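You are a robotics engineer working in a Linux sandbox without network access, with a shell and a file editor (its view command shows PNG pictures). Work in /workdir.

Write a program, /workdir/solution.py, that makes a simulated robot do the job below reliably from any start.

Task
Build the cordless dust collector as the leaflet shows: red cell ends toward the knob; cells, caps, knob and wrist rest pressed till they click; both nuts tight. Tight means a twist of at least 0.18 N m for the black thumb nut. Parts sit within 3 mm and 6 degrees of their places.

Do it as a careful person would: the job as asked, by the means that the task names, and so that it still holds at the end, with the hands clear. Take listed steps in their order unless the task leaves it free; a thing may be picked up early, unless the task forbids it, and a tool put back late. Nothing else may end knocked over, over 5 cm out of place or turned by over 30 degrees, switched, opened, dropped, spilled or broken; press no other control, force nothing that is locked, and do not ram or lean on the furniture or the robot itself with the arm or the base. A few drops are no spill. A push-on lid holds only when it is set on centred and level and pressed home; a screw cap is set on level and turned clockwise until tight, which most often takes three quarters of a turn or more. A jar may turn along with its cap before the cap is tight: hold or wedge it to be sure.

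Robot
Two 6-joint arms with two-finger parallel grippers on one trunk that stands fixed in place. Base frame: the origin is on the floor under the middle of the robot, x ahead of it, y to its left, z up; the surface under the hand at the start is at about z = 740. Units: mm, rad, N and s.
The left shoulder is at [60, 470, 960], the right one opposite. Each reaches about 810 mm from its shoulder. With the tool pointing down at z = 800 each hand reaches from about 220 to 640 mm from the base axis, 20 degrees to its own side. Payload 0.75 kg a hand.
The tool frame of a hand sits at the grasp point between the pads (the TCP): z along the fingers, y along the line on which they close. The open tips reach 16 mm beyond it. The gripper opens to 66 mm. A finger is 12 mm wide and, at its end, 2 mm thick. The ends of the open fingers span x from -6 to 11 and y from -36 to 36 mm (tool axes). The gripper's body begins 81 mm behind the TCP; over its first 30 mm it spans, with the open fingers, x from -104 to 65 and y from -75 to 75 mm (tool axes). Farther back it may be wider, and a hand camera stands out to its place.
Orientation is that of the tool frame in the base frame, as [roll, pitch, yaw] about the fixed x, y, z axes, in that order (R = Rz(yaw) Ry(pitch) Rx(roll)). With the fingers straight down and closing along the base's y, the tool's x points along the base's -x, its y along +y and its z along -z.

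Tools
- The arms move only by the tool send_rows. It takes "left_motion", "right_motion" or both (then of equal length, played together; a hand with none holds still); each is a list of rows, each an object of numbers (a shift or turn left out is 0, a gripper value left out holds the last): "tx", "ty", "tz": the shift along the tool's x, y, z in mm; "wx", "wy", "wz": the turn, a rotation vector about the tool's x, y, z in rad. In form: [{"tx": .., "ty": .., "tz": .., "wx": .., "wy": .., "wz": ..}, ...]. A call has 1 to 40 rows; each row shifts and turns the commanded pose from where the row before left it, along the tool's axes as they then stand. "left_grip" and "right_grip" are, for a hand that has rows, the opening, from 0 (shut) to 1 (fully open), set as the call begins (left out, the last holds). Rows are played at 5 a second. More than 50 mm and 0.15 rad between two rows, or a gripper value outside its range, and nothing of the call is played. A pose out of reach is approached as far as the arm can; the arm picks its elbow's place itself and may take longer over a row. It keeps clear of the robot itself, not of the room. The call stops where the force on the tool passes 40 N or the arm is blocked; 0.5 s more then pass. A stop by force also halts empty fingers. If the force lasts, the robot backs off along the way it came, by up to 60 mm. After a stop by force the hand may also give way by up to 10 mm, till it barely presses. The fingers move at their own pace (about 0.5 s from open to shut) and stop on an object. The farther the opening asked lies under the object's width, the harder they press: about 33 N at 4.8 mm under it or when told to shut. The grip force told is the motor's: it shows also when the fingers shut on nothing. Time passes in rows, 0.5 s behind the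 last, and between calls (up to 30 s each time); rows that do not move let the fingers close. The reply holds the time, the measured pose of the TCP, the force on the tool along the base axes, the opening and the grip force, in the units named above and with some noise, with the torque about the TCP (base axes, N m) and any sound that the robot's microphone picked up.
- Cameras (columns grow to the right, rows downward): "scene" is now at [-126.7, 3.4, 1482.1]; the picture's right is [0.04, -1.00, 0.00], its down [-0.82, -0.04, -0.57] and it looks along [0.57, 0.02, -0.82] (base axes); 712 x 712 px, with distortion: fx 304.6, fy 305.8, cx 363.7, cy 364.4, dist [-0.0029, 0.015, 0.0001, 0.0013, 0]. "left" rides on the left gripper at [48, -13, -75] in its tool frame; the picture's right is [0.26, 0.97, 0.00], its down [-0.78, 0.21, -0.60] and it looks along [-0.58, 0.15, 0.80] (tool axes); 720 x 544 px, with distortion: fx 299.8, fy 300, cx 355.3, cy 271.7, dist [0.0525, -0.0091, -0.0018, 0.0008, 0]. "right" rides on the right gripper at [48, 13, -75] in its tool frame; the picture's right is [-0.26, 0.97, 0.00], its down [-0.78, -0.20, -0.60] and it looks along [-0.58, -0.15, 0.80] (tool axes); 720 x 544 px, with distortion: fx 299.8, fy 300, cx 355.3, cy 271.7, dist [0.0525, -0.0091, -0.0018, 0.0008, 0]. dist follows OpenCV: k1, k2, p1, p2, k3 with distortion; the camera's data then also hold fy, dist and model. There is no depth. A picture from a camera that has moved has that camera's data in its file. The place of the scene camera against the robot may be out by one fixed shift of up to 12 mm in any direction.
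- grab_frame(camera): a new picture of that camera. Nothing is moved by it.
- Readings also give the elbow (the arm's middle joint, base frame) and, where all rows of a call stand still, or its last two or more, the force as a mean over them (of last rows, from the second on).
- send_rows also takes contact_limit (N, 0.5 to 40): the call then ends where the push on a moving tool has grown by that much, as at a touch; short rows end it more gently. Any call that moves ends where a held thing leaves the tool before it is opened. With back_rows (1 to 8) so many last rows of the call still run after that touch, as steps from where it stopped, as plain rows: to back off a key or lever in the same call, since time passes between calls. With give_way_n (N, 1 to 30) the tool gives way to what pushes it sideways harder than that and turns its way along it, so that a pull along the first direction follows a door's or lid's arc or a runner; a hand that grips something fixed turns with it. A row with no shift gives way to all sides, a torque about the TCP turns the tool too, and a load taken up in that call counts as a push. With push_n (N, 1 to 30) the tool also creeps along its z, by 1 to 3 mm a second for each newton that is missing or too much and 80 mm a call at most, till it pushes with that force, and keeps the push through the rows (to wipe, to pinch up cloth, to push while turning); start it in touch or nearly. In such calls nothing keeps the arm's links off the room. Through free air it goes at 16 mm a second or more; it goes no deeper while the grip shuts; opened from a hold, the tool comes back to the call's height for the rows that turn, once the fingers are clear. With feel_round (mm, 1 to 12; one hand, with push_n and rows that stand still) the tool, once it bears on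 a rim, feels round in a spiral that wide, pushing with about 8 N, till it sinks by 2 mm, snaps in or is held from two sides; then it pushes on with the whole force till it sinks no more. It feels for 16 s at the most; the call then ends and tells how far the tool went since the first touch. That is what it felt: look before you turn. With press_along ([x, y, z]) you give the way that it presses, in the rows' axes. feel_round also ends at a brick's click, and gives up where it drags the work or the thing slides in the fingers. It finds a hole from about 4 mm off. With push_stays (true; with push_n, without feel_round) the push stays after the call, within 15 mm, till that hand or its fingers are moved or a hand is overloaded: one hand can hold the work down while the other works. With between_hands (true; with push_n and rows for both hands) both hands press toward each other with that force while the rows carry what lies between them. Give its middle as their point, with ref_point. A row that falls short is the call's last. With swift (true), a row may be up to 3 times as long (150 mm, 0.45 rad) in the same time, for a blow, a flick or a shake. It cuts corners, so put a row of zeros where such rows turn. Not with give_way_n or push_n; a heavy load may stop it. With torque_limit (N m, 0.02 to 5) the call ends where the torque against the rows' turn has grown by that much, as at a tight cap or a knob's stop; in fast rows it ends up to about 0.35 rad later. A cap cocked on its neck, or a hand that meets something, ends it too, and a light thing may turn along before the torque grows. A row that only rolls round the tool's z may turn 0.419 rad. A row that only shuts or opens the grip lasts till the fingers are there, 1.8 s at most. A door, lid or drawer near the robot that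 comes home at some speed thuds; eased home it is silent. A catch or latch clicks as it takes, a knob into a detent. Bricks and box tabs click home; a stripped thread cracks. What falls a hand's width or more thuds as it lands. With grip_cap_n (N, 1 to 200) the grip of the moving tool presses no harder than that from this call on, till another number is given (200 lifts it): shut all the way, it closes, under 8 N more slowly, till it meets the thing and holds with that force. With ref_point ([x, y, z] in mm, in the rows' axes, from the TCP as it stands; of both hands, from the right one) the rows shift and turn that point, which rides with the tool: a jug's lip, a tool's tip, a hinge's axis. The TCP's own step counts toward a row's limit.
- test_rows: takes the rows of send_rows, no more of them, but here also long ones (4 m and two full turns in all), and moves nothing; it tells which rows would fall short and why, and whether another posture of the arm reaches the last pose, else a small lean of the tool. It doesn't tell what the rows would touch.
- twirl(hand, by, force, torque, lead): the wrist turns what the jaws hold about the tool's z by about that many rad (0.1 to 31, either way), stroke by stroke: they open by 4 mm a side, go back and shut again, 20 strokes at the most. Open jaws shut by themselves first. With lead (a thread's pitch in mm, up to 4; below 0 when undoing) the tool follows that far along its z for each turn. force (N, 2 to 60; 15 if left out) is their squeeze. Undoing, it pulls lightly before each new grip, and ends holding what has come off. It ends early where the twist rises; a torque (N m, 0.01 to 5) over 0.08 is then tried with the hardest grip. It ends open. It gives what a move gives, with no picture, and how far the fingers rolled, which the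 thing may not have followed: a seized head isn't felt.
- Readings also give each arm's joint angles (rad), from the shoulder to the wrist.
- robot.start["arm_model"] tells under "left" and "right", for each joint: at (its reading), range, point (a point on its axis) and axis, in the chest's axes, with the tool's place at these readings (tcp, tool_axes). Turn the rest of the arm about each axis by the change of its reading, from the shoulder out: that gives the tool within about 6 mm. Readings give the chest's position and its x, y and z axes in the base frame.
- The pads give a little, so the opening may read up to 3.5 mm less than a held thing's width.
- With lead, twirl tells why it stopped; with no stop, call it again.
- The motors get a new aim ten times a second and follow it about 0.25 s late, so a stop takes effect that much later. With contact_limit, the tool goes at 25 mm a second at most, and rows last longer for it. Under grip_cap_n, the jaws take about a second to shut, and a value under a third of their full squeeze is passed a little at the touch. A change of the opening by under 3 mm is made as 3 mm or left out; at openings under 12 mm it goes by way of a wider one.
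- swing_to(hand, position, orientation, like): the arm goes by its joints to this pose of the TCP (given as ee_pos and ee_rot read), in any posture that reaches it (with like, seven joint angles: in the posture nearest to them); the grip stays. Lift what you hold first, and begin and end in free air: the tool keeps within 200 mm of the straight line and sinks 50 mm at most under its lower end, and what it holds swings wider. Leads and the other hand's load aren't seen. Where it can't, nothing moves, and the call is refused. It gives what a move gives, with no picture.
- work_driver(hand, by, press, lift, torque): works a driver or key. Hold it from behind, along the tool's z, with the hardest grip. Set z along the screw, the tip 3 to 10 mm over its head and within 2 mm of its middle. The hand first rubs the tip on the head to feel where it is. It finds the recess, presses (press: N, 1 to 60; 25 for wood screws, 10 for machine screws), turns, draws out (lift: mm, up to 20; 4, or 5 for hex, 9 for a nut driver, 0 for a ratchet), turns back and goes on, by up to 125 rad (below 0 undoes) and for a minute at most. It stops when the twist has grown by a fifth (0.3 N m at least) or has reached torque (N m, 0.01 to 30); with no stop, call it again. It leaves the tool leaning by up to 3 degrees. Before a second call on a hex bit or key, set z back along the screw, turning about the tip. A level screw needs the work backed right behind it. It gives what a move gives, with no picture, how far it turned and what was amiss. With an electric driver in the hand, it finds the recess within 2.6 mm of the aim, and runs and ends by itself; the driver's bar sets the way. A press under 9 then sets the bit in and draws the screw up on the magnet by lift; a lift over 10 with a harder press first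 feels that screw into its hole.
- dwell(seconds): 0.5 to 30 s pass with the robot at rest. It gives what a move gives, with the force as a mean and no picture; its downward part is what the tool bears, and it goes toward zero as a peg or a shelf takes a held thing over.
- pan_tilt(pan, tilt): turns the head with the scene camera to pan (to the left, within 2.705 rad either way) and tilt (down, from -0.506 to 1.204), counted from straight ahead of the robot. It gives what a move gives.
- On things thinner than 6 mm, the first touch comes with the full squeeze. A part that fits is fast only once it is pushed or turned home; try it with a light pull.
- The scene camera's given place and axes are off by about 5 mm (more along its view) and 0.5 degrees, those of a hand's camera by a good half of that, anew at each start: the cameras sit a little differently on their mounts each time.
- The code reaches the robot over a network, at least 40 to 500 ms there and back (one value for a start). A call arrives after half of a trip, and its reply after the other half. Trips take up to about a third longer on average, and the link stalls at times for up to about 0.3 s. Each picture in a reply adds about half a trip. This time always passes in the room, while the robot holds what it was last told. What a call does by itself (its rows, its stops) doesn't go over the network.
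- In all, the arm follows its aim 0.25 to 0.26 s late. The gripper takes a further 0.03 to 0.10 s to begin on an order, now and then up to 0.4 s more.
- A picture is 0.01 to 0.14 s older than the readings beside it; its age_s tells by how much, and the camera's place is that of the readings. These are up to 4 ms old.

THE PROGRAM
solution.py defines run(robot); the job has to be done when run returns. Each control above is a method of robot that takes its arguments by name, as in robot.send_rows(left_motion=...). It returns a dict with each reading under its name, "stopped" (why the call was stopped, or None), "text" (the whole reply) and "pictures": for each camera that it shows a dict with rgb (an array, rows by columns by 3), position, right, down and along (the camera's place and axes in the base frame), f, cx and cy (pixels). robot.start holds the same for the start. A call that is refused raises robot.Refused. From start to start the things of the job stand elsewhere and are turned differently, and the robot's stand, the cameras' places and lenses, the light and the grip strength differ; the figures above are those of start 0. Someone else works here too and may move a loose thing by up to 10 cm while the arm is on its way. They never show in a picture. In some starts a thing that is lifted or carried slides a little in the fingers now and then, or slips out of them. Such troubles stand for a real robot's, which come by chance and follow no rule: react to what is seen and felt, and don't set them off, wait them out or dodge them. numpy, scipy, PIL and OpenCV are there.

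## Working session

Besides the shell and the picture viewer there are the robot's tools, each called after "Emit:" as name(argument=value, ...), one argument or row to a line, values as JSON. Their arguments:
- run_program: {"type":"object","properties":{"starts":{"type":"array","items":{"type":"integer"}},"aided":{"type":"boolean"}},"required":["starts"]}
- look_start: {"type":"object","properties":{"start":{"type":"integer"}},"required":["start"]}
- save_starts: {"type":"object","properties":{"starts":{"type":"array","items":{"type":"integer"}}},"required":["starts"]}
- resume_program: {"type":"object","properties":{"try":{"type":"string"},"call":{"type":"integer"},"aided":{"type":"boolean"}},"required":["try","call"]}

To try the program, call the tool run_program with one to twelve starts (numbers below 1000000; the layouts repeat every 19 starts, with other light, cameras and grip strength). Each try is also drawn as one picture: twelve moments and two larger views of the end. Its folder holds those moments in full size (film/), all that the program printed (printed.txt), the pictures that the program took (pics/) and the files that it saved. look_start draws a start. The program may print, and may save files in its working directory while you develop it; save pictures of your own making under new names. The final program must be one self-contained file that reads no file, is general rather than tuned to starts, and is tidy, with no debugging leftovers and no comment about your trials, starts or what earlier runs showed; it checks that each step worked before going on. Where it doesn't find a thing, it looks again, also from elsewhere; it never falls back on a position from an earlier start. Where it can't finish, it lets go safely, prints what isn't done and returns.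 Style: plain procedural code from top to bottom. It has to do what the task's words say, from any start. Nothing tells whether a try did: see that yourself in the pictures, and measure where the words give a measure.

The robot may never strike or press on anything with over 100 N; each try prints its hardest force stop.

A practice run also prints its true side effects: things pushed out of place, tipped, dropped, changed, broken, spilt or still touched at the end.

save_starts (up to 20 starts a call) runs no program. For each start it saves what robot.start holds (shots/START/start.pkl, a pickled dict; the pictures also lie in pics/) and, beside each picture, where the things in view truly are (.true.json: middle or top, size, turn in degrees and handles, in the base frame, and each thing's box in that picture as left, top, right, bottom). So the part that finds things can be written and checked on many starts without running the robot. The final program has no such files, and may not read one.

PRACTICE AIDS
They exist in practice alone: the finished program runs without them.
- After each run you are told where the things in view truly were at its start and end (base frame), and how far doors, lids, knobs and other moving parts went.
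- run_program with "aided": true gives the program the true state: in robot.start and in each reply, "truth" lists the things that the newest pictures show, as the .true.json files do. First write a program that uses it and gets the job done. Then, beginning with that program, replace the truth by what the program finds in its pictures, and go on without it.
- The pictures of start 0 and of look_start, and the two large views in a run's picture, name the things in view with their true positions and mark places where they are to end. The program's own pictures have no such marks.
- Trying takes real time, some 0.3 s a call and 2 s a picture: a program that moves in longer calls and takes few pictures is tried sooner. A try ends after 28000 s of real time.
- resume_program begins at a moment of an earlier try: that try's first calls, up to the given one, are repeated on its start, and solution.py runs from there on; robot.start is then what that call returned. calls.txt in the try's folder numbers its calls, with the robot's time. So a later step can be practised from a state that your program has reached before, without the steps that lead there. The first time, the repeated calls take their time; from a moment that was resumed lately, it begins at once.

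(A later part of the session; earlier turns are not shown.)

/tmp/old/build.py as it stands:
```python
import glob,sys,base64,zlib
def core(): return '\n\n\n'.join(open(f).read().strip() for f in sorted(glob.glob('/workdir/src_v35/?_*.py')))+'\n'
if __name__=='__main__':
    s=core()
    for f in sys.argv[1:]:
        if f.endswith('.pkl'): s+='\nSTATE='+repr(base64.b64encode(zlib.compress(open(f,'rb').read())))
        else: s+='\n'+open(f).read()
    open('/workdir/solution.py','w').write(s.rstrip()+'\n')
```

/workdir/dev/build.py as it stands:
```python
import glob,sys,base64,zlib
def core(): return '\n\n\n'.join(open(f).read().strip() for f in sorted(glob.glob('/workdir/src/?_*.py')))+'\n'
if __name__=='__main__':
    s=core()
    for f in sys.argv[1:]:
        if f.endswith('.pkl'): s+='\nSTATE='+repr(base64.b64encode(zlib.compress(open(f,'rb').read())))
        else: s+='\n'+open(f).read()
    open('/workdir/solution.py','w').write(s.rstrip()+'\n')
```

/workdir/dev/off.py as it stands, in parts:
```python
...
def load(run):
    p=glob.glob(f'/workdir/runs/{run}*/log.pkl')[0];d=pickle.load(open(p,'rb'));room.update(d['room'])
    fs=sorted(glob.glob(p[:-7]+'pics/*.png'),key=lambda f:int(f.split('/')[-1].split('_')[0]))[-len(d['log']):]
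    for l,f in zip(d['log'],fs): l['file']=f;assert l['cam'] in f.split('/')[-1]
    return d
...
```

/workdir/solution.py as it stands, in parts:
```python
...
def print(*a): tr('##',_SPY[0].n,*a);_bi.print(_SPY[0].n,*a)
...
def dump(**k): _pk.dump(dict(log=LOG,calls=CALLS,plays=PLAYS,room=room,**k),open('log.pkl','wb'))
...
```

```bash
cd /workdir; cut -c1-190 runs/045_start86/trace.txt | head -60
```

```text
CP 861 get_ready
CP 861 arrange ('rotor', 'cap', 'cell', 'knob', 'rest')
CP 861 arrange ('housing', 'filter', 'grille', 'nut')
PLAN nut cost 0.2 right lean 8 along 0 [556.6 -429.4] ->  [-130.5 40.0] call 861 t 1585.2
 notice 865 nut False 0.07/3 [556.6 -429.4 743.7] [0.0 0.0 0.0] tilt 0.0
## 865 Trying again: the nut is not where it was.
 confirm 873 nut False 0.19/4 [556.6 -429.4 743.7] [0.0 0.0 0.0] tilt 0.0
 confirm 877 nut True 1.00/22 [622.0 -362.0 744.0] [-16.0 -5.3 16.7] tilt 93.0
 SEARCHED 877 nut ['[606.0 -367.3 760.7]']
 TOPPLED 883 [606.0 -367.3 760.7] [0.9 -0.5 -0.0] -> [628.6 -380.5 746.1]
PLAN nut cost 0.2 right lean 8 along 0 [628.6 -380.5] ->  [-130.5 40.0] call 883 t 1636.2
 grasp 891 [-1.0 0.5 -2.2 0.2 0.4 -0.2] 24.4
  held 1.00/41 [-0.5 0.2 -1.3 -0.6 2.3 0.0]
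  push 5 903 [1.1 0.9 13.0] -> [1.3 1.0 13.1] F [1.0 1.8 11.0]
  TEXT 904 the right : [-2.0, -5.4, -6.6] | row 3 (right hand): sank
  base 0.58/159 [-0.7 -0.9 0.3 0.1 0.0 0.5]
  push 4 907 [0.1 -2.0 5.8] -> [0.2 -2.1 5.8] F [-1.5 -3.3 15.5]
STROKE left 0 5.670000000000001
  base 0.68/77 [0.5 2.8 0.1 0.1 0.0 0.6]
 grasp 921 [0.7 -0.9 -0.1 -0.3 0.1 -0.2] 24.4
  stroke 923 h 5.6 0.79/42 turned 5.59 False tq 0.16 0.11 moved [0.4 0.3 -1.3] base [470.9 33.5 9.4]
 grasp 934 [1.1 -1.5 0.5 -0.3 -0.3 -0.3] 24.1
  stroke 936 h 5.4 0.75/39 turned 5.59 False tq 0.13 0.1 moved [0.4 1.0 -0.8] base [471.0 33.5 9.4]
 grasp 946 [0.4 -1.2 -0.5 -0.2 -0.0 -0.1] 24.8
  stroke 948 h 4.0 0.75/40 turned 5.59 False tq 0.12 0.14 moved [0.4 1.5 -1.0] base [471.2 33.4 9.2]
 grasp 958 [0.3 -0.0 -1.2 -0.1 -0.0 0.0] 24.4
  stroke 960 h 3.2 0.73/38 turned 5.60 False tq 0.15 0.12 moved [-0.2 -0.0 -1.1] base [470.6 33.9 9.0]
 grasp 971 [0.3 0.5 -1.6 0.3 0.2 -0.1] 24.8
  stroke 973 h 1.9 0.79/42 turned 5.60 False tq 0.14 0.1 moved [-0.6 -0.1 -1.1] base [470.4 33.5 8.9]
 grasp 983 [0.1 -0.1 -1.2 0.1 0.1 -0.2] 24.8
  stroke 985 h 1.2 0.75/39 turned 5.59 False tq 0.12 0.11 moved [-0.0 0.3 -0.9] base [470.3 33.9 8.9]
 grasp 995 [0.6 -0.0 -2.3 0.1 0.0 -0.0] 24.4
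  TEXT 997 row 31 (left hand): the torque grew by the amount asked
  stroke 997 h 0.5 0.77/40 turned 4.86 True tq 0.13 -0.21 moved [0.7 0.4 -1.0] base [469.7 34.1 9.0]
 grasp 1010 [0.7 -0.2 -1.0 0.2 -0.2 -0.1] 24.4
  stroke 1013 h -0.2 0.78/42 turned 0.19 True tq 0.33 0.62 0.61 moved [0.1 0.0 -0.5] base [469.6 34.3 9.0]
CP 1015 install nut
## 1015 The dust collector is built.
CP 1018 free_hands
cpu 7.364935472000001
```

```bash
cd /workdir; rm -rf src_v45; cp -r src src_v45; python3 dev/build.py; python3 -m py_compile solution.py; wc -l solution.py; grep -nE "open\(|pickle|truth|imwrite|print\(" solution.py; cp solution.py final_v45.py; md5sum solution.py
```

```text
2011 solution.py
1988:            print(f'Trying again: {reason}.')
2004:        print('The dust collector is built.')
2007:        print(f'Gave up: {trouble}. Not fitted: {", ".join(undone)}.')
2011:        print(f'The hands are not clear: {trouble}.')
4fb6229605252ef84097b03c14525c0f  solution.py
```

Emit:
run_program(
  starts=[91,92,93,94,95,96,97,98,99,100,101,102],
)

```text
start 91: the program ran to its end; ended at 1248 s after 701 calls; force stops 0; side effects: none; picture: runs/046_start91/film.png
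truly, at the start (base frame, mm): collector base middle [435.0, -57.0, 793.0], turned -90.0 degrees; fan rotor middle [542.0, -266.0, 753.0], turned -89.0 degrees; fan rotor middle [543.0, -354.0, 753.0], turned -89.0 degrees; fan rotor middle [544.0, -442.0, 753.0], turned -89.0 degrees; fan housing middle [535.0, 278.0, 780.0], turned -85.0 degrees; pleated filter middle [424.0, 269.0, 764.0], turned -85.0 degrees; collector grille middle [316.0, 260.0, 760.0], turned -85.0 degrees; rotor cap middle [467.0, -247.0, 751.0], turned -89.0 degrees; rotor cap middle [467.0, -290.0, 751.0], turned -89.0 degrees; rotor cap middle [468.0, -333.0, 751.0], turned -89.0 degrees; battery cell middle [395.0, -268.0, 757.0], turned -89.0 degrees; battery cell middle [396.0, -356.0, 757.0], turned -89.0 degrees; battery cell middle [397.0, -444.0, 757.0], turned -89.0 degrees; black thumb nut middle [468.0, -377.0, 751.0], turned -89.0 degrees; black thumb nut middle [468.0, -420.0, 751.0], turned -89.0 degrees; wrist rest middle [308.0, -356.0, 767.0], turned -89.0 degrees
truly, at the end (base frame, mm): collector base middle [336.0, -47.0, 793.0], turned -83.0 degrees; fan housing middle [374.0, -25.0, 796.0], turned -83.0 degrees; pleated filter middle [374.0, -26.0, 818.0], turned -83.0 degrees; collector grille middle [374.0, -25.0, 840.0], turned -83.0 degrees; black thumb nut middle [361.0, 87.0, 842.0], turned -4.0 degrees; black thumb nut middle [387.0, -137.0, 842.0], turned -80.0 degrees; wrist rest middle [281.0, -36.0, 783.0], turned -83.0 degrees; speed knob middle [297.0, -179.0, 771.0], turned 88.0 degrees; blue collector part tray middle [422.0, -356.0, 749.0], turned -90.0 degrees
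The dust collector is built.

start 92: the program ran to its end; ended at 1181 s after 645 calls; force stops 0; side effects: none; picture: runs/046_start92/film.png
truly, at the start (base frame, mm): collector base middle [443.0, -7.0, 793.0], turned -93.0 degrees; fan rotor middle [547.0, -221.0, 753.0], turned -90.0 degrees; fan rotor middle [547.0, -309.0, 753.0], turned -90.0 degrees; fan rotor middle [547.0, -397.0, 753.0], turned -90.0 degrees; fan housing middle [535.0, 299.0, 780.0], turned -94.0 degrees; pleated filter middle [416.0, 286.0, 764.0], turned -91.0 degrees; collector grille middle [316.0, 313.0, 760.0], turned -94.0 degrees; rotor cap middle [472.0, -202.0, 751.0], turned -90.0 degrees; rotor cap middle [472.0, -245.0, 751.0], turned -90.0 degrees; rotor cap middle [472.0, -288.0, 751.0], turned -90.0 degrees; battery cell middle [400.0, -222.0, 757.0], turned -90.0 degrees; battery cell middle [400.0, -310.0, 757.0], turned -90.0 degrees; battery cell middle [400.0, -398.0, 757.0], turned -90.0 degrees; black thumb nut middle [472.0, -332.0, 751.0], turned -90.0 degrees; black thumb nut middle [442.0, -381.0, 751.0], turned 5.0 degrees; wrist rest middle [312.0, -310.0, 767.0], turned -90.0 degrees
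truly, at the end (base frame, mm): collector base middle [335.0, -20.0, 793.0], turned -85.0 degrees; fan housing middle [373.0, 1.0, 796.0], turned -85.0 degrees; pleated filter middle [373.0, 1.0, 818.0], turned -85.0 degrees; collector grille middle [373.0, 1.0, 840.0], turned -85.0 degrees; black thumb nut middle [363.0, 114.0, 842.0], turned -80.0 degrees; black thumb nut middle [384.0, -110.0, 842.0], turned 10.0 degrees; wrist rest middle [280.0, -7.0, 783.0], turned -85.0 degrees; speed knob middle [293.0, -150.0, 771.0], turned -172.0 degrees; blue collector part tray middle [432.0, -312.0, 749.0], turned -90.0 degrees; beige collector part tray middle [423.0, 306.0, 746.0], turned -94.0 degrees
The dust collector is built.

start 93: the program ran to its end; ended at 1484 s after 789 calls; force stops 0; side effects: none; picture: runs/046_start93/film.png
truly, at the start (base frame, mm): collector base middle [447.0, 83.0, 793.0], turned -24.0 degrees; fan rotor middle [642.0, -182.0, 749.0], turned 5.0 degrees; fan rotor middle [547.0, -209.0, 753.0], turned -90.0 degrees; fan rotor middle [547.0, -297.0, 753.0], turned -90.0 degrees; fan housing middle [537.0, 379.0, 780.0], turned -94.0 degrees; pleated filter middle [425.0, 387.0, 764.0], turned -94.0 degrees; collector grille middle [318.0, 396.0, 760.0], turned -94.0 degrees; rotor cap middle [472.0, -102.0, 751.0], turned -90.0 degrees; rotor cap middle [472.0, -145.0, 751.0], turned -90.0 degrees; rotor cap middle [472.0, -188.0, 751.0], turned -90.0 degrees; battery cell middle [400.0, -122.0, 757.0], turned -90.0 degrees; battery cell middle [400.0, -210.0, 757.0], turned -90.0 degrees; battery cell middle [400.0, -298.0, 757.0], turned -90.0 degrees; black thumb nut middle [429.0, -370.0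, 747.0], turned -114.0 degrees; black thumb nut middle [472.0, -275.0, 751.0], turned -90.0 degrees; wrist rest middle [312.0, -210.0, 767.0], turned -90.0 degrees
truly, at the end (base frame, mm): collector base middle [370.0, 19.0, 793.0], turned 4.0 degrees; fan housing middle [348.0, 57.0, 796.0], turned 5.0 degrees; pleated filter middle [348.0, 57.0, 818.0], turned 5.0 degrees; collector grille middle [349.0, 57.0, 840.0], turned 4.0 degrees; black thumb nut middle [236.0, 49.0, 842.0], turned 29.0 degrees; black thumb nut middle [461.0, 67.0, 842.0], turned -85.0 degrees; wrist rest middle [356.0, -36.0, 783.0], turned -175.0 degrees; speed knob middle [499.0, -25.0, 771.0], turned -152.0 degrees; beige collector part tray middle [425.0, 387.0, 746.0], turned -94.0 degrees
Trying again: the nut does not go in.
The dust collector is built.

start 94: the program ran to its end; ended at 1313 s after 705 calls; force stops 0; side effects: none; picture: runs/046_start94/film.png
truly, at the start (base frame, mm): collector base middle [455.0, -8.0, 793.0], turned 90.0 degrees; fan rotor middle [652.0, -143.0, 749.0], turned -111.0 degrees; fan rotor middle [697.0, -294.0, 749.0], turned -171.0 degrees; fan rotor middle [597.0, -397.0, 753.0], turned -90.0 degrees; fan housing middle [596.0, 312.0, 780.0], turned -89.0 degrees; pleated filter middle [484.0, 309.0, 764.0], turned -89.0 degrees; collector grille middle [376.0, 307.0, 760.0], turned -89.0 degrees; rotor cap middle [522.0, -202.0, 751.0], turned -90.0 degrees; rotor cap middle [522.0, -245.0, 751.0], turned -90.0 degrees; rotor cap middle [522.0, -288.0, 751.0], turned -90.0 degrees; battery cell middle [450.0, -222.0, 757.0], turned -90.0 degrees; battery cell middle [450.0, -310.0, 757.0], turned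 -90.0 degrees; battery cell middle [450.0, -398.0, 757.0], turned -90.0 degrees; black thumb nut middle [575.0, -465.0, 747.0], turned -104.0 degrees; black thumb nut middle [490.0, -347.0, 751.0], turned -10.0 degrees; wrist rest middle [362.0, -310.0, 767.0], turned -90.0 degrees
truly, at the end (base frame, mm): collector base middle [382.0, -17.0, 793.0], turned 81.0 degrees; fan housing middle [339.0, -28.0, 796.0], turned -99.0 degrees; pleated filter middle [340.0, -29.0, 818.0], turned -98.0 degrees; collector grille middle [340.0, -28.0, 840.0], turned -98.0 degrees; black thumb nut middle [323.0, -140.0, 842.0], turned -156.0 degrees; black thumb nut middle [357.0, 83.0, 842.0], turned 32.0 degrees; wrist rest middle [433.0, -42.0, 783.0], turned -99.0 degrees; speed knob middle [454.0, 100.0, 771.0], turned 127.0 degrees
The dust collector is built.

start 95: the program ran to its end; ended at 1342 s after 753 calls; force stops 0; side effects: none; picture: runs/046_start95/film.png
truly, at the start (base frame, mm): collector base middle [431.0, 62.0, 793.0], turned -88.0 degrees; fan rotor middle [539.0, -160.0, 753.0], turned -90.0 degrees; fan rotor middle [538.0, -248.0, 753.0], turned -90.0 degrees; fan rotor middle [538.0, -336.0, 753.0], turned -90.0 degrees; fan housing middle [543.0, 372.0, 780.0], turned -88.0 degrees; pleated filter middle [431.0, 368.0, 764.0], turned -88.0 degrees; collector grille middle [323.0, 365.0, 760.0], turned -88.0 degrees; rotor cap middle [464.0, -140.0, 751.0], turned -90.0 degrees; rotor cap middle [464.0, -183.0, 751.0], turned -90.0 degrees; rotor cap middle [463.0, -227.0, 751.0], turned -90.0 degrees; battery cell middle [392.0, -160.0, 757.0], turned -90.0 degrees; battery cell middle [392.0, -248.0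, 757.0], turned -90.0 degrees; battery cell middle [459.0, -413.0, 749.0], turned 8.0 degrees; black thumb nut middle [366.0, -366.0, 751.0], turned -24.0 degrees; black thumb nut middle [463.0, -313.0, 751.0], turned -90.0 degrees; wrist rest middle [303.0, -247.0, 767.0], turned -90.0 degrees
truly, at the end (base frame, mm): collector base middle [332.0, 39.0, 793.0], turned -81.0 degrees; fan housing middle [369.0, 63.0, 796.0], turned -81.0 degrees; pleated filter middle [369.0, 63.0, 818.0], turned -81.0 degrees; collector grille middle [368.0, 63.0, 840.0], turned -81.0 degrees; black thumb nut middle [387.0, -48.0, 842.0], turned -18.0 degrees; black thumb nut middle [350.0, 174.0, 842.0], turned -71.0 degrees; wrist rest middle [276.0, 48.0, 783.0], turned -80.0 degrees; speed knob middle [299.0, -94.0, 771.0], turned -78.0 degrees; beige collector part tray middle [431.0, 368.0, 746.0], turned -88.0 degrees
Trying again: the nut is not in the fingers as it should be.
The dust collector is built.

start 96: the program ran to its end; ended at 1400 s after 860 calls; force stops 0; side effects: none; picture: runs/046_start96/film.png
truly, at the start (base frame, mm): collector base middle [473.0, 14.0, 793.0], turned -6.0 degrees; fan rotor middle [599.0, -219.0, 753.0], turned -91.0 degrees; fan rotor middle [598.0, -307.0, 753.0], turned -91.0 degrees; fan rotor middle [597.0, -395.0, 753.0], turned -91.0 degrees; fan housing middle [588.0, 303.0, 780.0], turned -87.0 degrees; pleated filter middle [476.0, 298.0, 764.0], turned -87.0 degrees; collector grille middle [368.0, 293.0, 760.0], turned -87.0 degrees; rotor cap middle [524.0, -198.0, 751.0], turned -91.0 degrees; rotor cap middle [524.0, -242.0, 751.0], turned -91.0 degrees; rotor cap middle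 [523.0, -285.0, 751.0], turned -91.0 degrees; battery cell middle [452.0, -218.0, 757.0], turned -91.0 degrees; battery cell middle [451.0, -306.0, 757.0], turned -91.0 degrees; battery cell middle [450.0, -394.0, 757.0], turned -91.0 degrees; black thumb nut middle [501.0, -421.0, 751.0], turned -60.0 degrees; black thumb nut middle [534.0, -361.0, 751.0], turned -133.0 degrees; wrist rest middle [363.0, -305.0, 767.0], turned -91.0 degrees
truly, at the end (base frame, mm): collector base middle [431.0, -30.0, 793.0], turned 7.0 degrees; fan housing middle [408.0, 7.0, 796.0], turned -173.0 degrees; pleated filter middle [407.0, 8.0, 818.0], turned 7.0 degrees; collector grille middle [408.0, 7.0, 840.0], turned 7.0 degrees; black thumb nut middle [297.0, -6.0, 842.0], turned -98.0 degrees; black thumb nut middle [521.0, 21.0, 842.0], turned -123.0 degrees; wrist rest middle [420.0, -86.0, 783.0], turned -173.0 degrees
Trying again: the nut is not where it was.
The dust collector is built.

start 97: the program ran to its end; ended at 1417 s after 892 calls; force stops 0; side effects: none; picture: runs/046_start97/film.png
truly, at the start (base frame, mm): collector base middle [425.0, 92.0, 793.0], turned -174.0 degrees; fan rotor middle [515.0, -86.0, 749.0], turned 49.0 degrees; fan rotor middle [547.0, -259.0, 753.0], turned -90.0 degrees; fan rotor middle [547.0, -347.0, 753.0], turned -90.0 degrees; fan housing middle [536.0, 365.0, 780.0], turned -88.0 degrees; pleated filter middle [424.0, 361.0, 764.0], turned -88.0 degrees; collector grille middle [316.0, 356.0, 760.0], turned -88.0 degrees; rotor cap middle [472.0, -152.0, 751.0], turned -90.0 degrees; rotor cap middle [472.0, -195.0, 751.0], turned -90.0 degrees; rotor cap middle [472.0, -238.0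, 751.0], turned -90.0 degrees; battery cell middle [400.0, -172.0, 757.0], turned -90.0 degrees; battery cell middle [400.0, -260.0, 757.0], turned -90.0 degrees; battery cell middle [400.0, -348.0, 757.0], turned -90.0 degrees; black thumb nut middle [472.0, -282.0, 751.0], turned -90.0 degrees; black thumb nut middle [472.0, -325.0, 751.0], turned -90.0 degrees; wrist rest middle [312.0, -260.0, 767.0], turned -90.0 degrees
truly, at the end (base frame, mm): collector base middle [389.0, 86.0, 793.0], turned -159.0 degrees; fan housing middle [419.0, 56.0, 796.0], turned -159.0 degrees; pleated filter middle [419.0, 56.0, 818.0], turned 21.0 degrees; collector grille middle [419.0, 55.0, 840.0], turned 21.0 degrees; black thumb nut middle [525.0, 96.0, 842.0], turned -85.0 degrees; black thumb nut middle [315.0, 15.0, 842.0], turned -82.0 degrees; wrist rest middle [386.0, 143.0, 783.0], turned 21.0 degrees; speed knob middle [252.0, 91.0, 771.0], turned 157.0 degrees; beige collector part tray middle [424.0, 362.0, 746.0], turned -87.0 degrees
Trying again: the housing slipped out.
The dust collector is built.

start 98: the program ran to its end; ended at 1203 s after 703 calls; force stops 0; side effects: none; picture: runs/046_start98/film.png
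truly, at the start (base frame, mm): collector base middle [414.0, 76.0, 793.0], turned 5.0 degrees; fan rotor middle [607.0, -77.0, 749.0], turned -83.0 degrees; fan rotor middle [644.0, -281.0, 749.0], turned -57.0 degrees; fan rotor middle [547.0, -347.0, 753.0], turned -90.0 degrees; fan housing middle [545.0, 338.0, 780.0], turned -90.0 degrees; pleated filter middle [433.0, 338.0, 764.0], turned -90.0 degrees; collector grille middle [325.0, 338.0, 760.0], turned -90.0 degrees; rotor cap middle [472.0, -152.0, 751.0], turned -90.0 degrees; rotor cap middle [472.0, -195.0, 751.0], turned -90.0 degrees; rotor cap middle [472.0, -238.0, 751.0], turned -90.0 degrees; battery cell middle [400.0, -172.0, 757.0], turned -90.0 degrees; battery cell middle [400.0, -260.0, 757.0], turned -90.0 degrees; battery cell middle [497.0, -437.0, 749.0], turned -25.0 degrees; black thumb nut middle [427.0, -340.0, 751.0], turned -33.0 degrees; black thumb nut middle [370.0, -337.0, 751.0], turned 82.0 degrees; wrist rest middle [312.0, -260.0, 767.0], turned -90.0 degrees
truly, at the end (base frame, mm): collector base middle [367.0, 10.0, 793.0], turned 1.0 degrees; fan housing middle [348.0, 50.0, 796.0], turned 1.0 degrees; pleated filter middle [347.0, 50.0, 818.0], turned 1.0 degrees; collector grille middle [348.0, 49.0, 840.0], turned 1.0 degrees; black thumb nut middle [461.0, 52.0, 842.0], turned -1.0 degrees; black thumb nut middle [236.0, 47.0, 842.0], turned 101.0 degrees; wrist rest middle [351.0, -45.0, 783.0], turned -178.0 degrees; speed knob middle [495.0, -42.0, 771.0], turned -92.0 degrees; beige collector part tray middle [433.0, 338.0, 746.0], turned -90.0 degrees
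The dust collector is built.

start 99: the program ran to its end; ended at 1568 s after 1004 calls; force stops 0; side effects: none; picture: runs/046_start99/film.png
truly, at the start (base frame, mm): collector base middle [464.0, -9.0, 793.0], turned -169.0 degrees; fan rotor middle [616.0, -185.0, 749.0], turned 61.0 degrees; fan rotor middle [696.0, -333.0, 749.0], turned -77.0 degrees; fan rotor middle [597.0, -447.0, 753.0], turned -90.0 degrees; fan housing middle [592.0, 260.0, 780.0], turned -90.0 degrees; pleated filter middle [480.0, 260.0, 764.0], turned -90.0 degrees; collector grille middle [372.0, 260.0, 760.0], turned -90.0 degrees; rotor cap middle [522.0, -252.0, 751.0], turned -90.0 degrees; rotor cap middle [522.0, -295.0, 751.0], turned -90.0 degrees; rotor cap middle [522.0, -338.0, 751.0], turned -90.0 degrees; battery cell middle [450.0, -272.0, 757.0], turned -90.0 degrees; battery cell middle [450.0, -360.0, 757.0], turned -90.0 degrees; battery cell middle [450.0, -448.0, 757.0], turned -90.0 degrees; black thumb nut middle [522.0, -382.0, 751.0], turned -90.0 degrees; black thumb nut middle [491.0, -518.0, 747.0], turned 147.0 degrees; wrist rest middle [362.0, -360.0, 767.0], turned -90.0 degrees
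truly, at the end (base frame, mm): collector base middle [405.0, 17.0, 793.0], turned 165.0 degrees; fan housing middle [412.0, -27.0, 796.0], turned 165.0 degrees; pleated filter middle [413.0, -28.0, 818.0], turned 165.0 degrees; collector grille middle [411.0, -26.0, 840.0], turned 165.0 degrees; black thumb nut middle [521.0, -55.0, 842.0], turned -72.0 degrees; black thumb nut middle [303.0, 3.0, 842.0], turned -106.0 degrees; wrist rest middle [436.0, 64.0, 783.0], turned 165.0 degrees; speed knob middle [297.0, 102.0, 771.0], turned -2.0 degrees; blue collector part tray middle [478.0, -360.0, 749.0], turned -90.0 degrees
Trying again: the fingers did not shut on the rotor.
Trying again: the rotor is not where it was.
Trying again: the rotor is not where it was.
Trying again: the base is not where it was.
The dust collector is built.

start 100: the program ran to its end; ended at 1439 s after 815 calls; force stops 0; side effects: none; picture: runs/046_start100/film.png
truly, at the start (base frame, mm): collector base middle [479.0, 121.0, 793.0], turned 7.0 degrees; fan rotor middle [588.0, -147.0, 753.0], turned -4.0 degrees; fan rotor middle [695.0, -209.0, 749.0], turned -163.0 degrees; fan rotor middle [597.0, -297.0, 753.0], turned -90.0 degrees; fan housing middle [603.0, 405.0, 780.0], turned -91.0 degrees; pleated filter middle [491.0, 406.0, 764.0], turned -91.0 degrees; collector grille middle [383.0, 407.0, 760.0], turned -91.0 degrees; rotor cap middle [522.0, -102.0, 751.0], turned -90.0 degrees; rotor cap middle [522.0, -145.0, 751.0], turned -90.0 degrees; rotor cap middle [522.0, -188.0, 751.0], turned -90.0 degrees; battery cell middle [450.0, -122.0, 757.0], turned -90.0 degrees; battery cell middle [451.0, -210.0, 757.0], turned -90.0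 degrees; battery cell middle [429.0, -305.0, 753.0], turned -135.0 degrees; black thumb nut middle [514.0, -252.0, 751.0], turned 28.0 degrees; black thumb nut middle [581.0, -367.0, 747.0], turned -29.0 degrees; wrist rest middle [362.0, -210.0, 767.0], turned -90.0 degrees
truly, at the end (base frame, mm): collector base middle [411.0, 40.0, 793.0], turned 6.0 degrees; fan housing middle [388.0, 78.0, 796.0], turned -174.0 degrees; pleated filter middle [389.0, 77.0, 818.0], turned 6.0 degrees; collector grille middle [388.0, 77.0, 840.0], turned 6.0 degrees; black thumb nut middle [500.0, 90.0, 842.0], turned 75.0 degrees; black thumb nut middle [277.0, 66.0, 842.0], turned -62.0 degrees; wrist rest middle [398.0, -16.0, 783.0], turned -174.0 degrees; beige collector part tray middle [491.0, 406.0, 746.0], turned -91.0 degrees
Trying again: the base is not where it was.
The dust collector is built.

start 101: the program ran to its end; ended at 1684 s after 889 calls; force stops 0; side effects: none; picture: runs/046_start101/film.png
truly, at the start (base frame, mm): collector base middle [488.0, 145.0, 793.0], turned -86.0 degrees; fan rotor middle [694.0, -142.0, 749.0], turned -99.0 degrees; fan rotor middle [597.0, -159.0, 753.0], turned -90.0 degrees; fan rotor middle [597.0, -247.0, 753.0], turned -90.0 degrees; fan housing middle [593.0, 448.0, 780.0], turned -92.0 degrees; pleated filter middle [481.0, 453.0, 764.0], turned -92.0 degrees; collector grille middle [373.0, 457.0, 760.0], turned -92.0 degrees; rotor cap middle [522.0, -52.0, 751.0], turned -90.0 degrees; rotor cap middle [522.0, -95.0, 751.0], turned -90.0 degrees; rotor cap middle [522.0, -138.0, 751.0], turned -90.0 degrees; battery cell middle [450.0, -72.0, 757.0], turned -90.0 degrees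; battery cell middle [450.0, -160.0, 757.0], turned -90.0 degrees; battery cell middle [450.0, -248.0, 757.0], turned -90.0 degrees; black thumb nut middle [522.0, -182.0, 751.0], turned -90.0 degrees; black thumb nut middle [522.0, -225.0, 751.0], turned -90.0 degrees; wrist rest middle [362.0, -160.0, 767.0], turned -90.0 degrees
truly, at the end (base frame, mm): collector base middle [389.0, 144.0, 793.0], turned -108.0 degrees; fan housing middle [432.0, 149.0, 796.0], turned 72.0 degrees; pleated filter middle [432.0, 148.0, 818.0], turned 72.0 degrees; collector grille middle [432.0, 148.0, 840.0], turned 72.0 degrees; black thumb nut middle [467.0, 255.0, 842.0], turned 147.0 degrees; black thumb nut middle [397.0, 41.0, 842.0], turned -78.0 degrees; wrist rest middle [343.0, 178.0, 783.0], turned -108.0 degrees; speed knob middle [298.0, 41.0, 771.0], turned -98.0 degrees; beige collector part tray middle [481.0, 453.0, 746.0], turned -92.0 degrees
Trying again: the cell slipped out.
Trying again: the housing slipped out.
Trying again: the housing is not in the fingers as it should be.
Trying again: the base is not where it was.
The dust collector is built.

start 102: the program ran to its end; ended at 1210 s after 717 calls; force stops 0; side effects: none; picture: runs/046_start102/film.png
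truly, at the start (base frame, mm): collector base middle [450.0, -49.0, 793.0], turned -89.0 degrees; fan rotor middle [613.0, -266.0, 753.0], turned -92.0 degrees; fan rotor middle [611.0, -354.0, 753.0], turned -92.0 degrees; fan rotor middle [608.0, -442.0, 753.0], turned -92.0 degrees; fan housing middle [603.0, 264.0, 780.0], turned -89.0 degrees; pleated filter middle [491.0, 262.0, 764.0], turned -89.0 degrees; collector grille middle [383.0, 260.0, 760.0], turned -89.0 degrees; rotor cap middle [539.0, -245.0, 751.0], turned -92.0 degrees; rotor cap middle [538.0, -288.0, 751.0], turned -92.0 degrees; rotor cap middle [536.0, -331.0, 751.0], turned -92.0 degrees; battery cell middle [467.0, -263.0, 757.0], turned -92.0 degrees; battery cell middle [464.0, -351.0, 757.0], turned -92.0 degrees; battery cell middle [434.0, -517.0, 749.0], turned 178.0 degrees; black thumb nut middle [535.0, -375.0, 751.0], turned -92.0 degrees; black thumb nut middle [510.0, -425.0, 751.0], turned -69.0 degrees; wrist rest middle [376.0, -349.0, 767.0], turned -92.0 degrees
truly, at the end (base frame, mm): collector base middle [381.0, -51.0, 793.0], turned -83.0 degrees; fan housing middle [419.0, -28.0, 796.0], turned -83.0 degrees; pleated filter middle [420.0, -26.0, 818.0], turned -83.0 degrees; collector grille middle [418.0, -28.0, 840.0], turned -83.0 degrees; black thumb nut middle [432.0, -140.0, 842.0], turned -83.0 degrees; black thumb nut middle [405.0, 83.0, 842.0], turned -50.0 degrees; wrist rest middle [325.0, -39.0, 783.0], turned -83.0 degrees; speed knob middle [342.0, -182.0, 771.0], turned -154.0 degrees; blue collector part tray middle [491.0, -353.0, 749.0], turned -92.0 degrees
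Trying again: the cell slipped out.
The dust collector is built.
```

```bash
cd /workdir; md5sum solution.py; ls runs/046_start91 runs/046_start91/pics | head -20; cat > dev/t65.py <<'EOF'
import numpy as np
# true end poses as told by the run: base (x,y,yaw), housing, filter, grille, nut, nut, rest, knob
R={91:[(336,-47,-83),(374,-25,-83),(374,-26,-83),(374,-25,-83),(361,87),(387,-137),(281,-36,-83),(297,-179)],
92:[(335,-20,-85),(373,1,-85),(373,1,-85),(373,1,-85),(363,114),(384,-110),(280,-7,-85),(293,-150)],
93:[(370,19,4),(348,57,5),(348,57,5),(349,57,4),(236,49),(461,67),(356,-36,-175),(499,-25)],
94:[(382,-17,81),(339,-28,-99),(340,-29,-98),(340,-28,-98),(323,-140),(357,83),(433,-42,-99),(454,100)],
95:[(332,39,-81),(369,63,-81),(369,63,-81),(368,63,-81),(387,-48),(350,174),(276,48,-80),(299,-94)],
96:[(431,-30,7),(408,7,-173),(407,8,7),(408,7,7),(297,-6),(521,21),(420,-86,-173),None],
97:[(389,86,-159),(419,56,-159),(419,56,21),(419,55,21),(525,96),(315,15),(386,143,21),(252,91)],
98:[(367,10,1),(348,50,1),(347,50,1),(348,49,1),(461,52),(236,47),(351,-45,-178),(495,-42)],
99:[(405,17,165),(412,-27,165),(413,-28,165),(411,-26,165),(521,-55),(303,3),(436,64,165),(297,102)],
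100:[(411,40,6),(388,78,-174),(389,77,6),(388,77,6),(500,90),(277,66),(398,-16,-174),None],
101:[(389,144,-108),(432,149,72),(432,148,72),(432,148,72),(467,255),(397,41),(343,178,-108),(298,41)],
102:[(381,-51,-83),(419,-28,-83),(420,-26,-83),(418,-28,-83),(432,-140),(405,83),(325,-39,-83),(342,-182)]}
for s,r in R.items():
    b=complex(*r[0][:2]);d=np.exp(1j*np.radians(r[0][2]));o=[]
    for p,c in zip(r[1:],[[-18+40j]]*3+[[94.5+40j,-130.5+40j]]*2+[[-18-54j],[126-54j]]):
        o.append('  - ' if p is None else f"{min(abs(complex(*p[:2])-b-d*k) for k in c):4.1f}")
    print(s,*o,'worst turn',max(abs((p[2]-r[0][2]+90)%180-90) for p in r[1:] if p and len(p)==3),'base moved',)
EOF
python3 dev/t65.py
cat > dev/t66.py <<'EOF'
import cv2,glob,numpy as np,sys
from multiprocessing import Pool
def one(s):
    fs=sorted([f for f in glob.glob(f'/workdir/runs/046_start{s}/pics/*.png') if 'scene' not in f],key=lambda f:int(f.split('/')[-1].split('_')[0]))
    G=[];O=[]
    for f in fs:
        h=cv2.cvtColor(cv2.imread(f),cv2.COLOR_BGR2HSV).astype(int)
        G.append(((abs(h[...,0]-52)<14)&(h[...,1]>80)&(h[...,2]>90)).sum());O.append(((abs(h[...,0]-13)<5)&(h[...,1]>150)&(h[...,2]>170)).sum())
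    return fs,np.array(G),np.array(O)
import pickle
S=range(91,103);pickle.dump(dict(zip(S,Pool(2).map(one,S))),open('/tmp/c.pkl','wb'))
EOF
python3 dev/t66.py; python3 -c "
import pickle
d=pickle.load(open('/tmp/c.pkl','rb'))
for s in (91,96):
    fs,G,O=d[s];print(s,[(i,int(g),int(o)) for i,(g,o) in enumerate(zip(G,O)) if i>45 and i<110])"
```

```text
4fb6229605252ef84097b03c14525c0f  solution.py
runs/046_start91:
calls.txt
film
film.png
pics
printed.txt
solution.py

runs/046_start91/pics:
000_left.json
000_left.png
000_right.json
000_right.png
000_scene.json
000_scene.png
006_scene.json
006_scene.png
009_left.json
009_left.png
011_left.json
91  0.9  1.8  0.9  1.3  1.1  0.8  0.8 worst turn 0 base moved
92  0.5  0.5  0.5  0.7  1.1  0.4  0.8 worst turn 0 base moved
93  1.4  1.4  0.7  1.3  1.6  0.2  1.2 worst turn 1 base moved
94  0.9  0.6  0.6  1.0  0.5  1.3  1.4 worst turn 1 base moved
95  0.3  0.3  0.7  0.7  1.1  0.4  0.6 worst turn 1 base moved
96  0.6  1.4  0.6  0.4  1.1  0.4   -  worst turn 0 base moved
97  1.4  1.4  1.1  0.6  0.2  0.5  0.3 worst turn 0 base moved
98  0.4  1.3  0.7  0.4  0.7  1.3  1.1 worst turn 1 base moved
99  0.7  2.0  1.1  0.5  0.4  0.6  0.4 worst turn 0 base moved
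100  0.9  0.9  1.3  0.9  0.1  0.9   -  worst turn 0 base moved
101  0.7  1.0  1.0  0.8  1.1  0.3  0.7 worst turn 0 base moved
102  0.6  2.7  0.6  0.2  0.4  0.7  1.0 worst turn 0 base moved
91 [(46, 1, 869), (47, 196, 1116), (48, 80, 1007), (49, 92, 1541), (50, 0, 565), (51, 54, 445), (52, 49, 1879), (53, 20, 2367), (54, 0, 145), (55, 37, 0), (56, 24, 2479), (57, 34, 2946), (58, 0, 0), (59, 0, 0), (60, 0, 740), (61, 0, 914), (62, 0, 1003), (63, 0, 584), (64, 0, 476), (65, 0, 2943), (66, 0, 1931), (67, 0, 278), (68, 0, 0), (69, 0, 639), (70, 0, 462), (71, 0, 556), (72, 0, 38), (73, 0, 0), (74, 0, 0), (75, 0, 0), (76, 0, 0), (77, 0, 0), (78, 0, 0), (79, 0, 0), (80, 0, 0), (81, 0, 0), (82, 0, 0), (83, 4, 0), (84, 0, 7), (85, 0, 1), (86, 2, 0), (87, 3, 0), (88, 3, 0), (89, 0, 0), (90, 0, 0), (91, 0, 0), (92, 0, 0), (93, 0, 0), (94, 0, 0), (95, 0, 0), (96, 0, 0), (97, 0, 2), (98, 0, 0), (99, 0, 0), (100, 0, 0), (101, 0, 0), (102, 0, 0), (103, 0, 0), (104, 0, 0), (105, 0, 0), (106, 0, 0), (107, 0, 0), (108, 0, 0), (109, 0, 0)]
96 [(46, 0, 0), (47, 17, 0), (48, 185, 3285), (49, 221, 1858), (50, 2, 0), (51, 41, 0), (52, 264, 2659), (53, 445, 970), (54, 58, 32), (55, 0, 0), (56, 30, 0), (57, 35, 0), (58, 55, 646), (59, 108, 571), (60, 0, 2486), (61, 0, 3615), (62, 0, 0), (63, 0, 0), (64, 0, 0), (65, 0, 126), (66, 0, 1070), (67, 0, 0), (68, 0, 0), (69, 0, 0), (70, 0, 0), (71, 0, 0), (72, 0, 0), (73, 0, 0), (74, 0, 0), (75, 0, 0), (76, 0, 0), (77, 0, 0), (78, 0, 46), (79, 0, 0), (80, 0, 0), (81, 97, 0), (82, 0, 0), (83, 49, 0), (84, 0, 0), (85, 0, 0), (86, 0, 0), (87, 0, 0), (88, 0, 0), (89, 0, 0), (90, 0, 0), (91, 0, 0), (92, 0, 0), (93, 0, 0), (94, 0, 0), (95, 0, 0), (96, 0, 0), (97, 0, 0), (98, 0, 1), (99, 0, 0), (100, 0, 0), (101, 0, 0), (102, 0, 0), (103, 0, 0), (104, 0, 0), (105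, 0, 0), (106, 0, 0), (107, 0, 0), (108, 0, 0), (109, 0, 0)]
```

```bash
cd /workdir; cat > dev/t67.py <<'EOF'
import cv2,pickle,numpy as np
d=pickle.load(open('/tmp/c.pkl','rb'));A=[];B=[]
for s,(fs,G,O) in d.items():
    R=[];P=[]
    for f in fs[:100]:
        h=cv2.cvtColor(cv2.imread(f),cv2.COLOR_BGR2HSV).astype(int)
        red=(((h[...,0]<5)|(h[...,0]>174))&(h[...,1]>150)&(h[...,2]>140)).astype(np.uint8)
        gr=((abs(h[...,0]-55)<20)&(h[...,1]>45)&(h[...,2]>80)).astype(np.uint8)
        n,_,st,_=cv2.connectedComponentsWithStats(red&cv2.dilate(gr,np.ones((15,15))));R.append(int((st[1:,4]>15).sum()))
    print(s,[(fs[i].split('/')[-1][:-4],R[i],int(O[i])) for i in range(len(R)) if R[i]>=3][-6:])
EOF
python3 dev/t67.py; ls runs/046_start102/film; python3 - <<'EOF'
import json,glob
f=sorted(glob.glob('/workdir/shots/*/pics/*scene*.true.json'))[0];j=json.load(open(f))
for t in (j if isinstance(j,list) else j.get('things',j)): print(t)
EOF
```

```text
91 [('011_left', 3, 393), ('034_right', 3, 374), ('262_right', 3, 565), ('289_right', 3, 145), ('347_right', 3, 584), ('355_right', 3, 476)]
92 [('011_left', 3, 528), ('034_right', 3, 247), ('249_right', 3, 636), ('274_right', 3, 110), ('326_right', 3, 509), ('333_right', 3, 575)]
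93 [('277_right', 3, 4799), ('279_right', 4, 2374), ('293_right', 4, 1312), ('303_right', 4, 3107), ('305_right', 4, 3433), ('350_right', 5, 1013)]
94 [('011_left', 3, 301), ('274_right', 3, 3334), ('276_right', 3, 1516), ('301_right', 4, 2743), ('303_right', 5, 2647)]
95 [('303_right', 4, 3662), ('305_right', 5, 2883), ('328_right', 4, 1124), ('330_right', 4, 1143), ('346_right', 3, 731), ('354_right', 3, 644)]
96 [('034_right', 3, 196), ('301_right', 6, 2659), ('303_right', 6, 970), ('346_right', 4, 646), ('353_right', 3, 571)]
97 [('333_right', 4, 1297), ('335_right', 6, 1046), ('352_right', 3, 453), ('362_right', 5, 608), ('364_right', 5, 974), ('372_right', 4, 707)]
98 [('282_right', 3, 0), ('294_right', 3, 3014), ('296_right', 3, 2419), ('322_right', 3, 3092), ('362_right', 4, 612), ('372_right', 4, 592)]
99 [('349_right', 4, 1325), ('355_right', 4, 1285), ('372_right', 5, 653), ('375_right', 4, 434), ('380_right', 4, 0), ('390_right', 3, 364)]
100 [('275_right', 4, 2249), ('277_right', 4, 442), ('299_right', 3, 4023), ('301_right', 5, 5361), ('338_right', 5, 1069), ('347_right', 3, 1226)]
101 [('355_right', 4, 176), ('387_right', 3, 268), ('415_right', 4, 321), ('428_right', 4, 1928), ('450_right', 3, 0), ('452_right', 3, 0)]
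102 [('262_right', 3, 808), ('264_right', 3, 1034), ('333_right', 3, 2936), ('335_right', 3, 2655), ('378_right', 3, 696), ('385_right', 3, 614)]
00_0s.png
01_39s.png
02_79s.png
03_130s.png
04_182s.png
05_280s.png
06_387s.png
07_533s.png
08_695s.png
09_871s.png
10_1035s.png
11_1210s.png
{'name': 'collector base', 'centre': [431.0, 62.0, 793.0], 'size': [290.0, 180.0, 107.0], 'yaw': -88.0, 'tilt': 0, 'foot_top_z': [740.0, 847.0], 'box': [303, 319, 405, 379]}
{'name': 'fan rotor', 'centre': [539.0, -160.0, 753.0], 'size': [60.0, 62.0, 18.0], 'yaw': -90.0, 'tilt': 0, 'foot_top_z': [744.0, 762.0], 'box': [417, 322, 435, 336]}
{'name': 'fan rotor', 'centre': [538.0, -248.0, 753.0], 'size': [60.0, 62.0, 18.0], 'yaw': -90.0, 'tilt': 0, 'foot_top_z': [744.0, 762.0], 'box': [444, 322, 463, 337]}
{'name': 'fan rotor', 'centre': [538.0, -336.0, 753.0], 'size': [60.0, 62.0, 18.0], 'yaw': -90.0, 'tilt': 0, 'foot_top_z': [744.0, 762.0], 'box': [472, 323, 492, 339]}
{'name': 'fan housing', 'centre': [543.0, 372.0, 780.0], 'size': [244.0, 85.0, 72.0], 'yaw': -88.0, 'tilt': 0, 'foot_top_z': [744.0, 816.0], 'box': [214, 297, 302, 333]}
{'name': 'pleated filter', 'centre': [431.0, 368.0, 764.0], 'size': [204.0, 75.0, 24.0], 'yaw': -88.0, 'tilt': 0, 'foot_top_z': [752.0, 776.0], 'box': [217, 336, 290, 359]}
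{'name': 'collector grille', 'centre': [323.0, 365.0, 760.0], 'size': [244.0, 85.0, 17.0], 'yaw': -88.0, 'tilt': 0, 'foot_top_z': [752.0, 769.0], 'box': [199, 365, 291, 392]}
{'name': 'rotor cap', 'centre': [464.0, -140.0, 751.0], 'size': [18.0, 18.0, 14.0], 'yaw': -90.0, 'tilt': 0, 'foot_top_z': [744.0, 758.0], 'box': [418, 343, 424, 350]}
{'name': 'rotor cap', 'centre': [464.0, -183.0, 751.0], 'size': [18.0, 18.0, 14.0], 'yaw': -90.0, 'tilt': 0, 'foot_top_z': [744.0, 758.0], 'box': [432, 343, 438, 351]}
{'name': 'rotor cap', 'centre': [464.0, -226.0, 751.0], 'size': [18.0, 18.0, 14.0], 'yaw': -90.0, 'tilt': 0, 'foot_top_z': [744.0, 758.0], 'box': [446, 344, 453, 351]}
{'name': 'battery cell', 'centre': [392.0, -160.0, 757.0], 'size': [65.0, 18.0, 18.0], 'yaw': -90.0, 'tilt': 3, 'foot_top_z': [747.0, 766.0], 'box': [418, 361, 441, 368]}
{'name': 'battery cell', 'centre': [392.0, -248.0, 757.0], 'size': [65.0, 18.0, 18.0], 'yaw': -90.0, 'tilt': 4, 'foot_top_z': [747.0, 767.0], 'box': [448, 362, 472, 369]}
{'name': 'battery cell', 'centre': [459.0, -413.0, 749.0], 'size': [65.0, 18.0, 18.0], 'yaw': 8.0, 'tilt': 0, 'foot_top_z': [740.0, 758.0], 'box': [504, 341, 519, 361]}
{'name': 'black thumb nut', 'centre': [366.0, -366.0, 751.0], 'size': [26.0, 26.0, 14.0], 'yaw': -24.0, 'tilt': 0, 'foot_top_z': [744.0, 758.0], 'box': [497, 371, 509, 381]}
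{'name': 'black thumb nut', 'centre': [463.0, -313.0, 751.0], 'size': [26.0, 26.0, 14.0], 'yaw': -90.0, 'tilt': 0, 'foot_top_z': [744.0, 758.0], 'box': [473, 343, 484, 353]}
{'name': 'wrist rest', 'centre': [303.0, -247.0, 767.0], 'size': [244.0, 56.0, 46.0], 'yaw': -90.0, 'tilt': 0, 'foot_top_z': [744.0, 790.0], 'box': [418, 376, 514, 406]}
```

```bash
cd /workdir; cat > dev/t68.py <<'EOF'
import cv2,glob,numpy as np
N={91:262,92:249,93:303,94:301,95:305,96:301,97:335,98:294,99:349,100:301,101:428,102:333}
def get(s,n): 
    im=cv2.imread(glob.glob(f'/workdir/runs/046_start{s}/pics/{n:03d}_*.png')[0]);im=cv2.resize(im,(500,378),interpolation=cv2.INTER_AREA);cv2.putText(im,f'{s}:{n}',(5,370),0,.8,(0,255,255),2);return im
ims=[get(s,n) for s,n in N.items()]
cv2.imwrite('/workdir/v1.png',np.vstack([np.hstack(ims[i:i+3]) for i in range(0,12,3)]))
import pickle
d=pickle.load(open('/tmp/c.pkl','rb'));ims=[]
for s,(fs,G,O) in d.items():
    i=max(k for k in range(len(fs)) if O[k]>700 and k<110);ims.append(get(s,int(fs[i].split('/')[-1][:3])))
cv2.imwrite('/workdir/v2.png',np.vstack([np.hstack(ims[i:i+3]) for i in range(0,12,3)]))
EOF
python3 dev/t68.py
```

```text
(no output)
```

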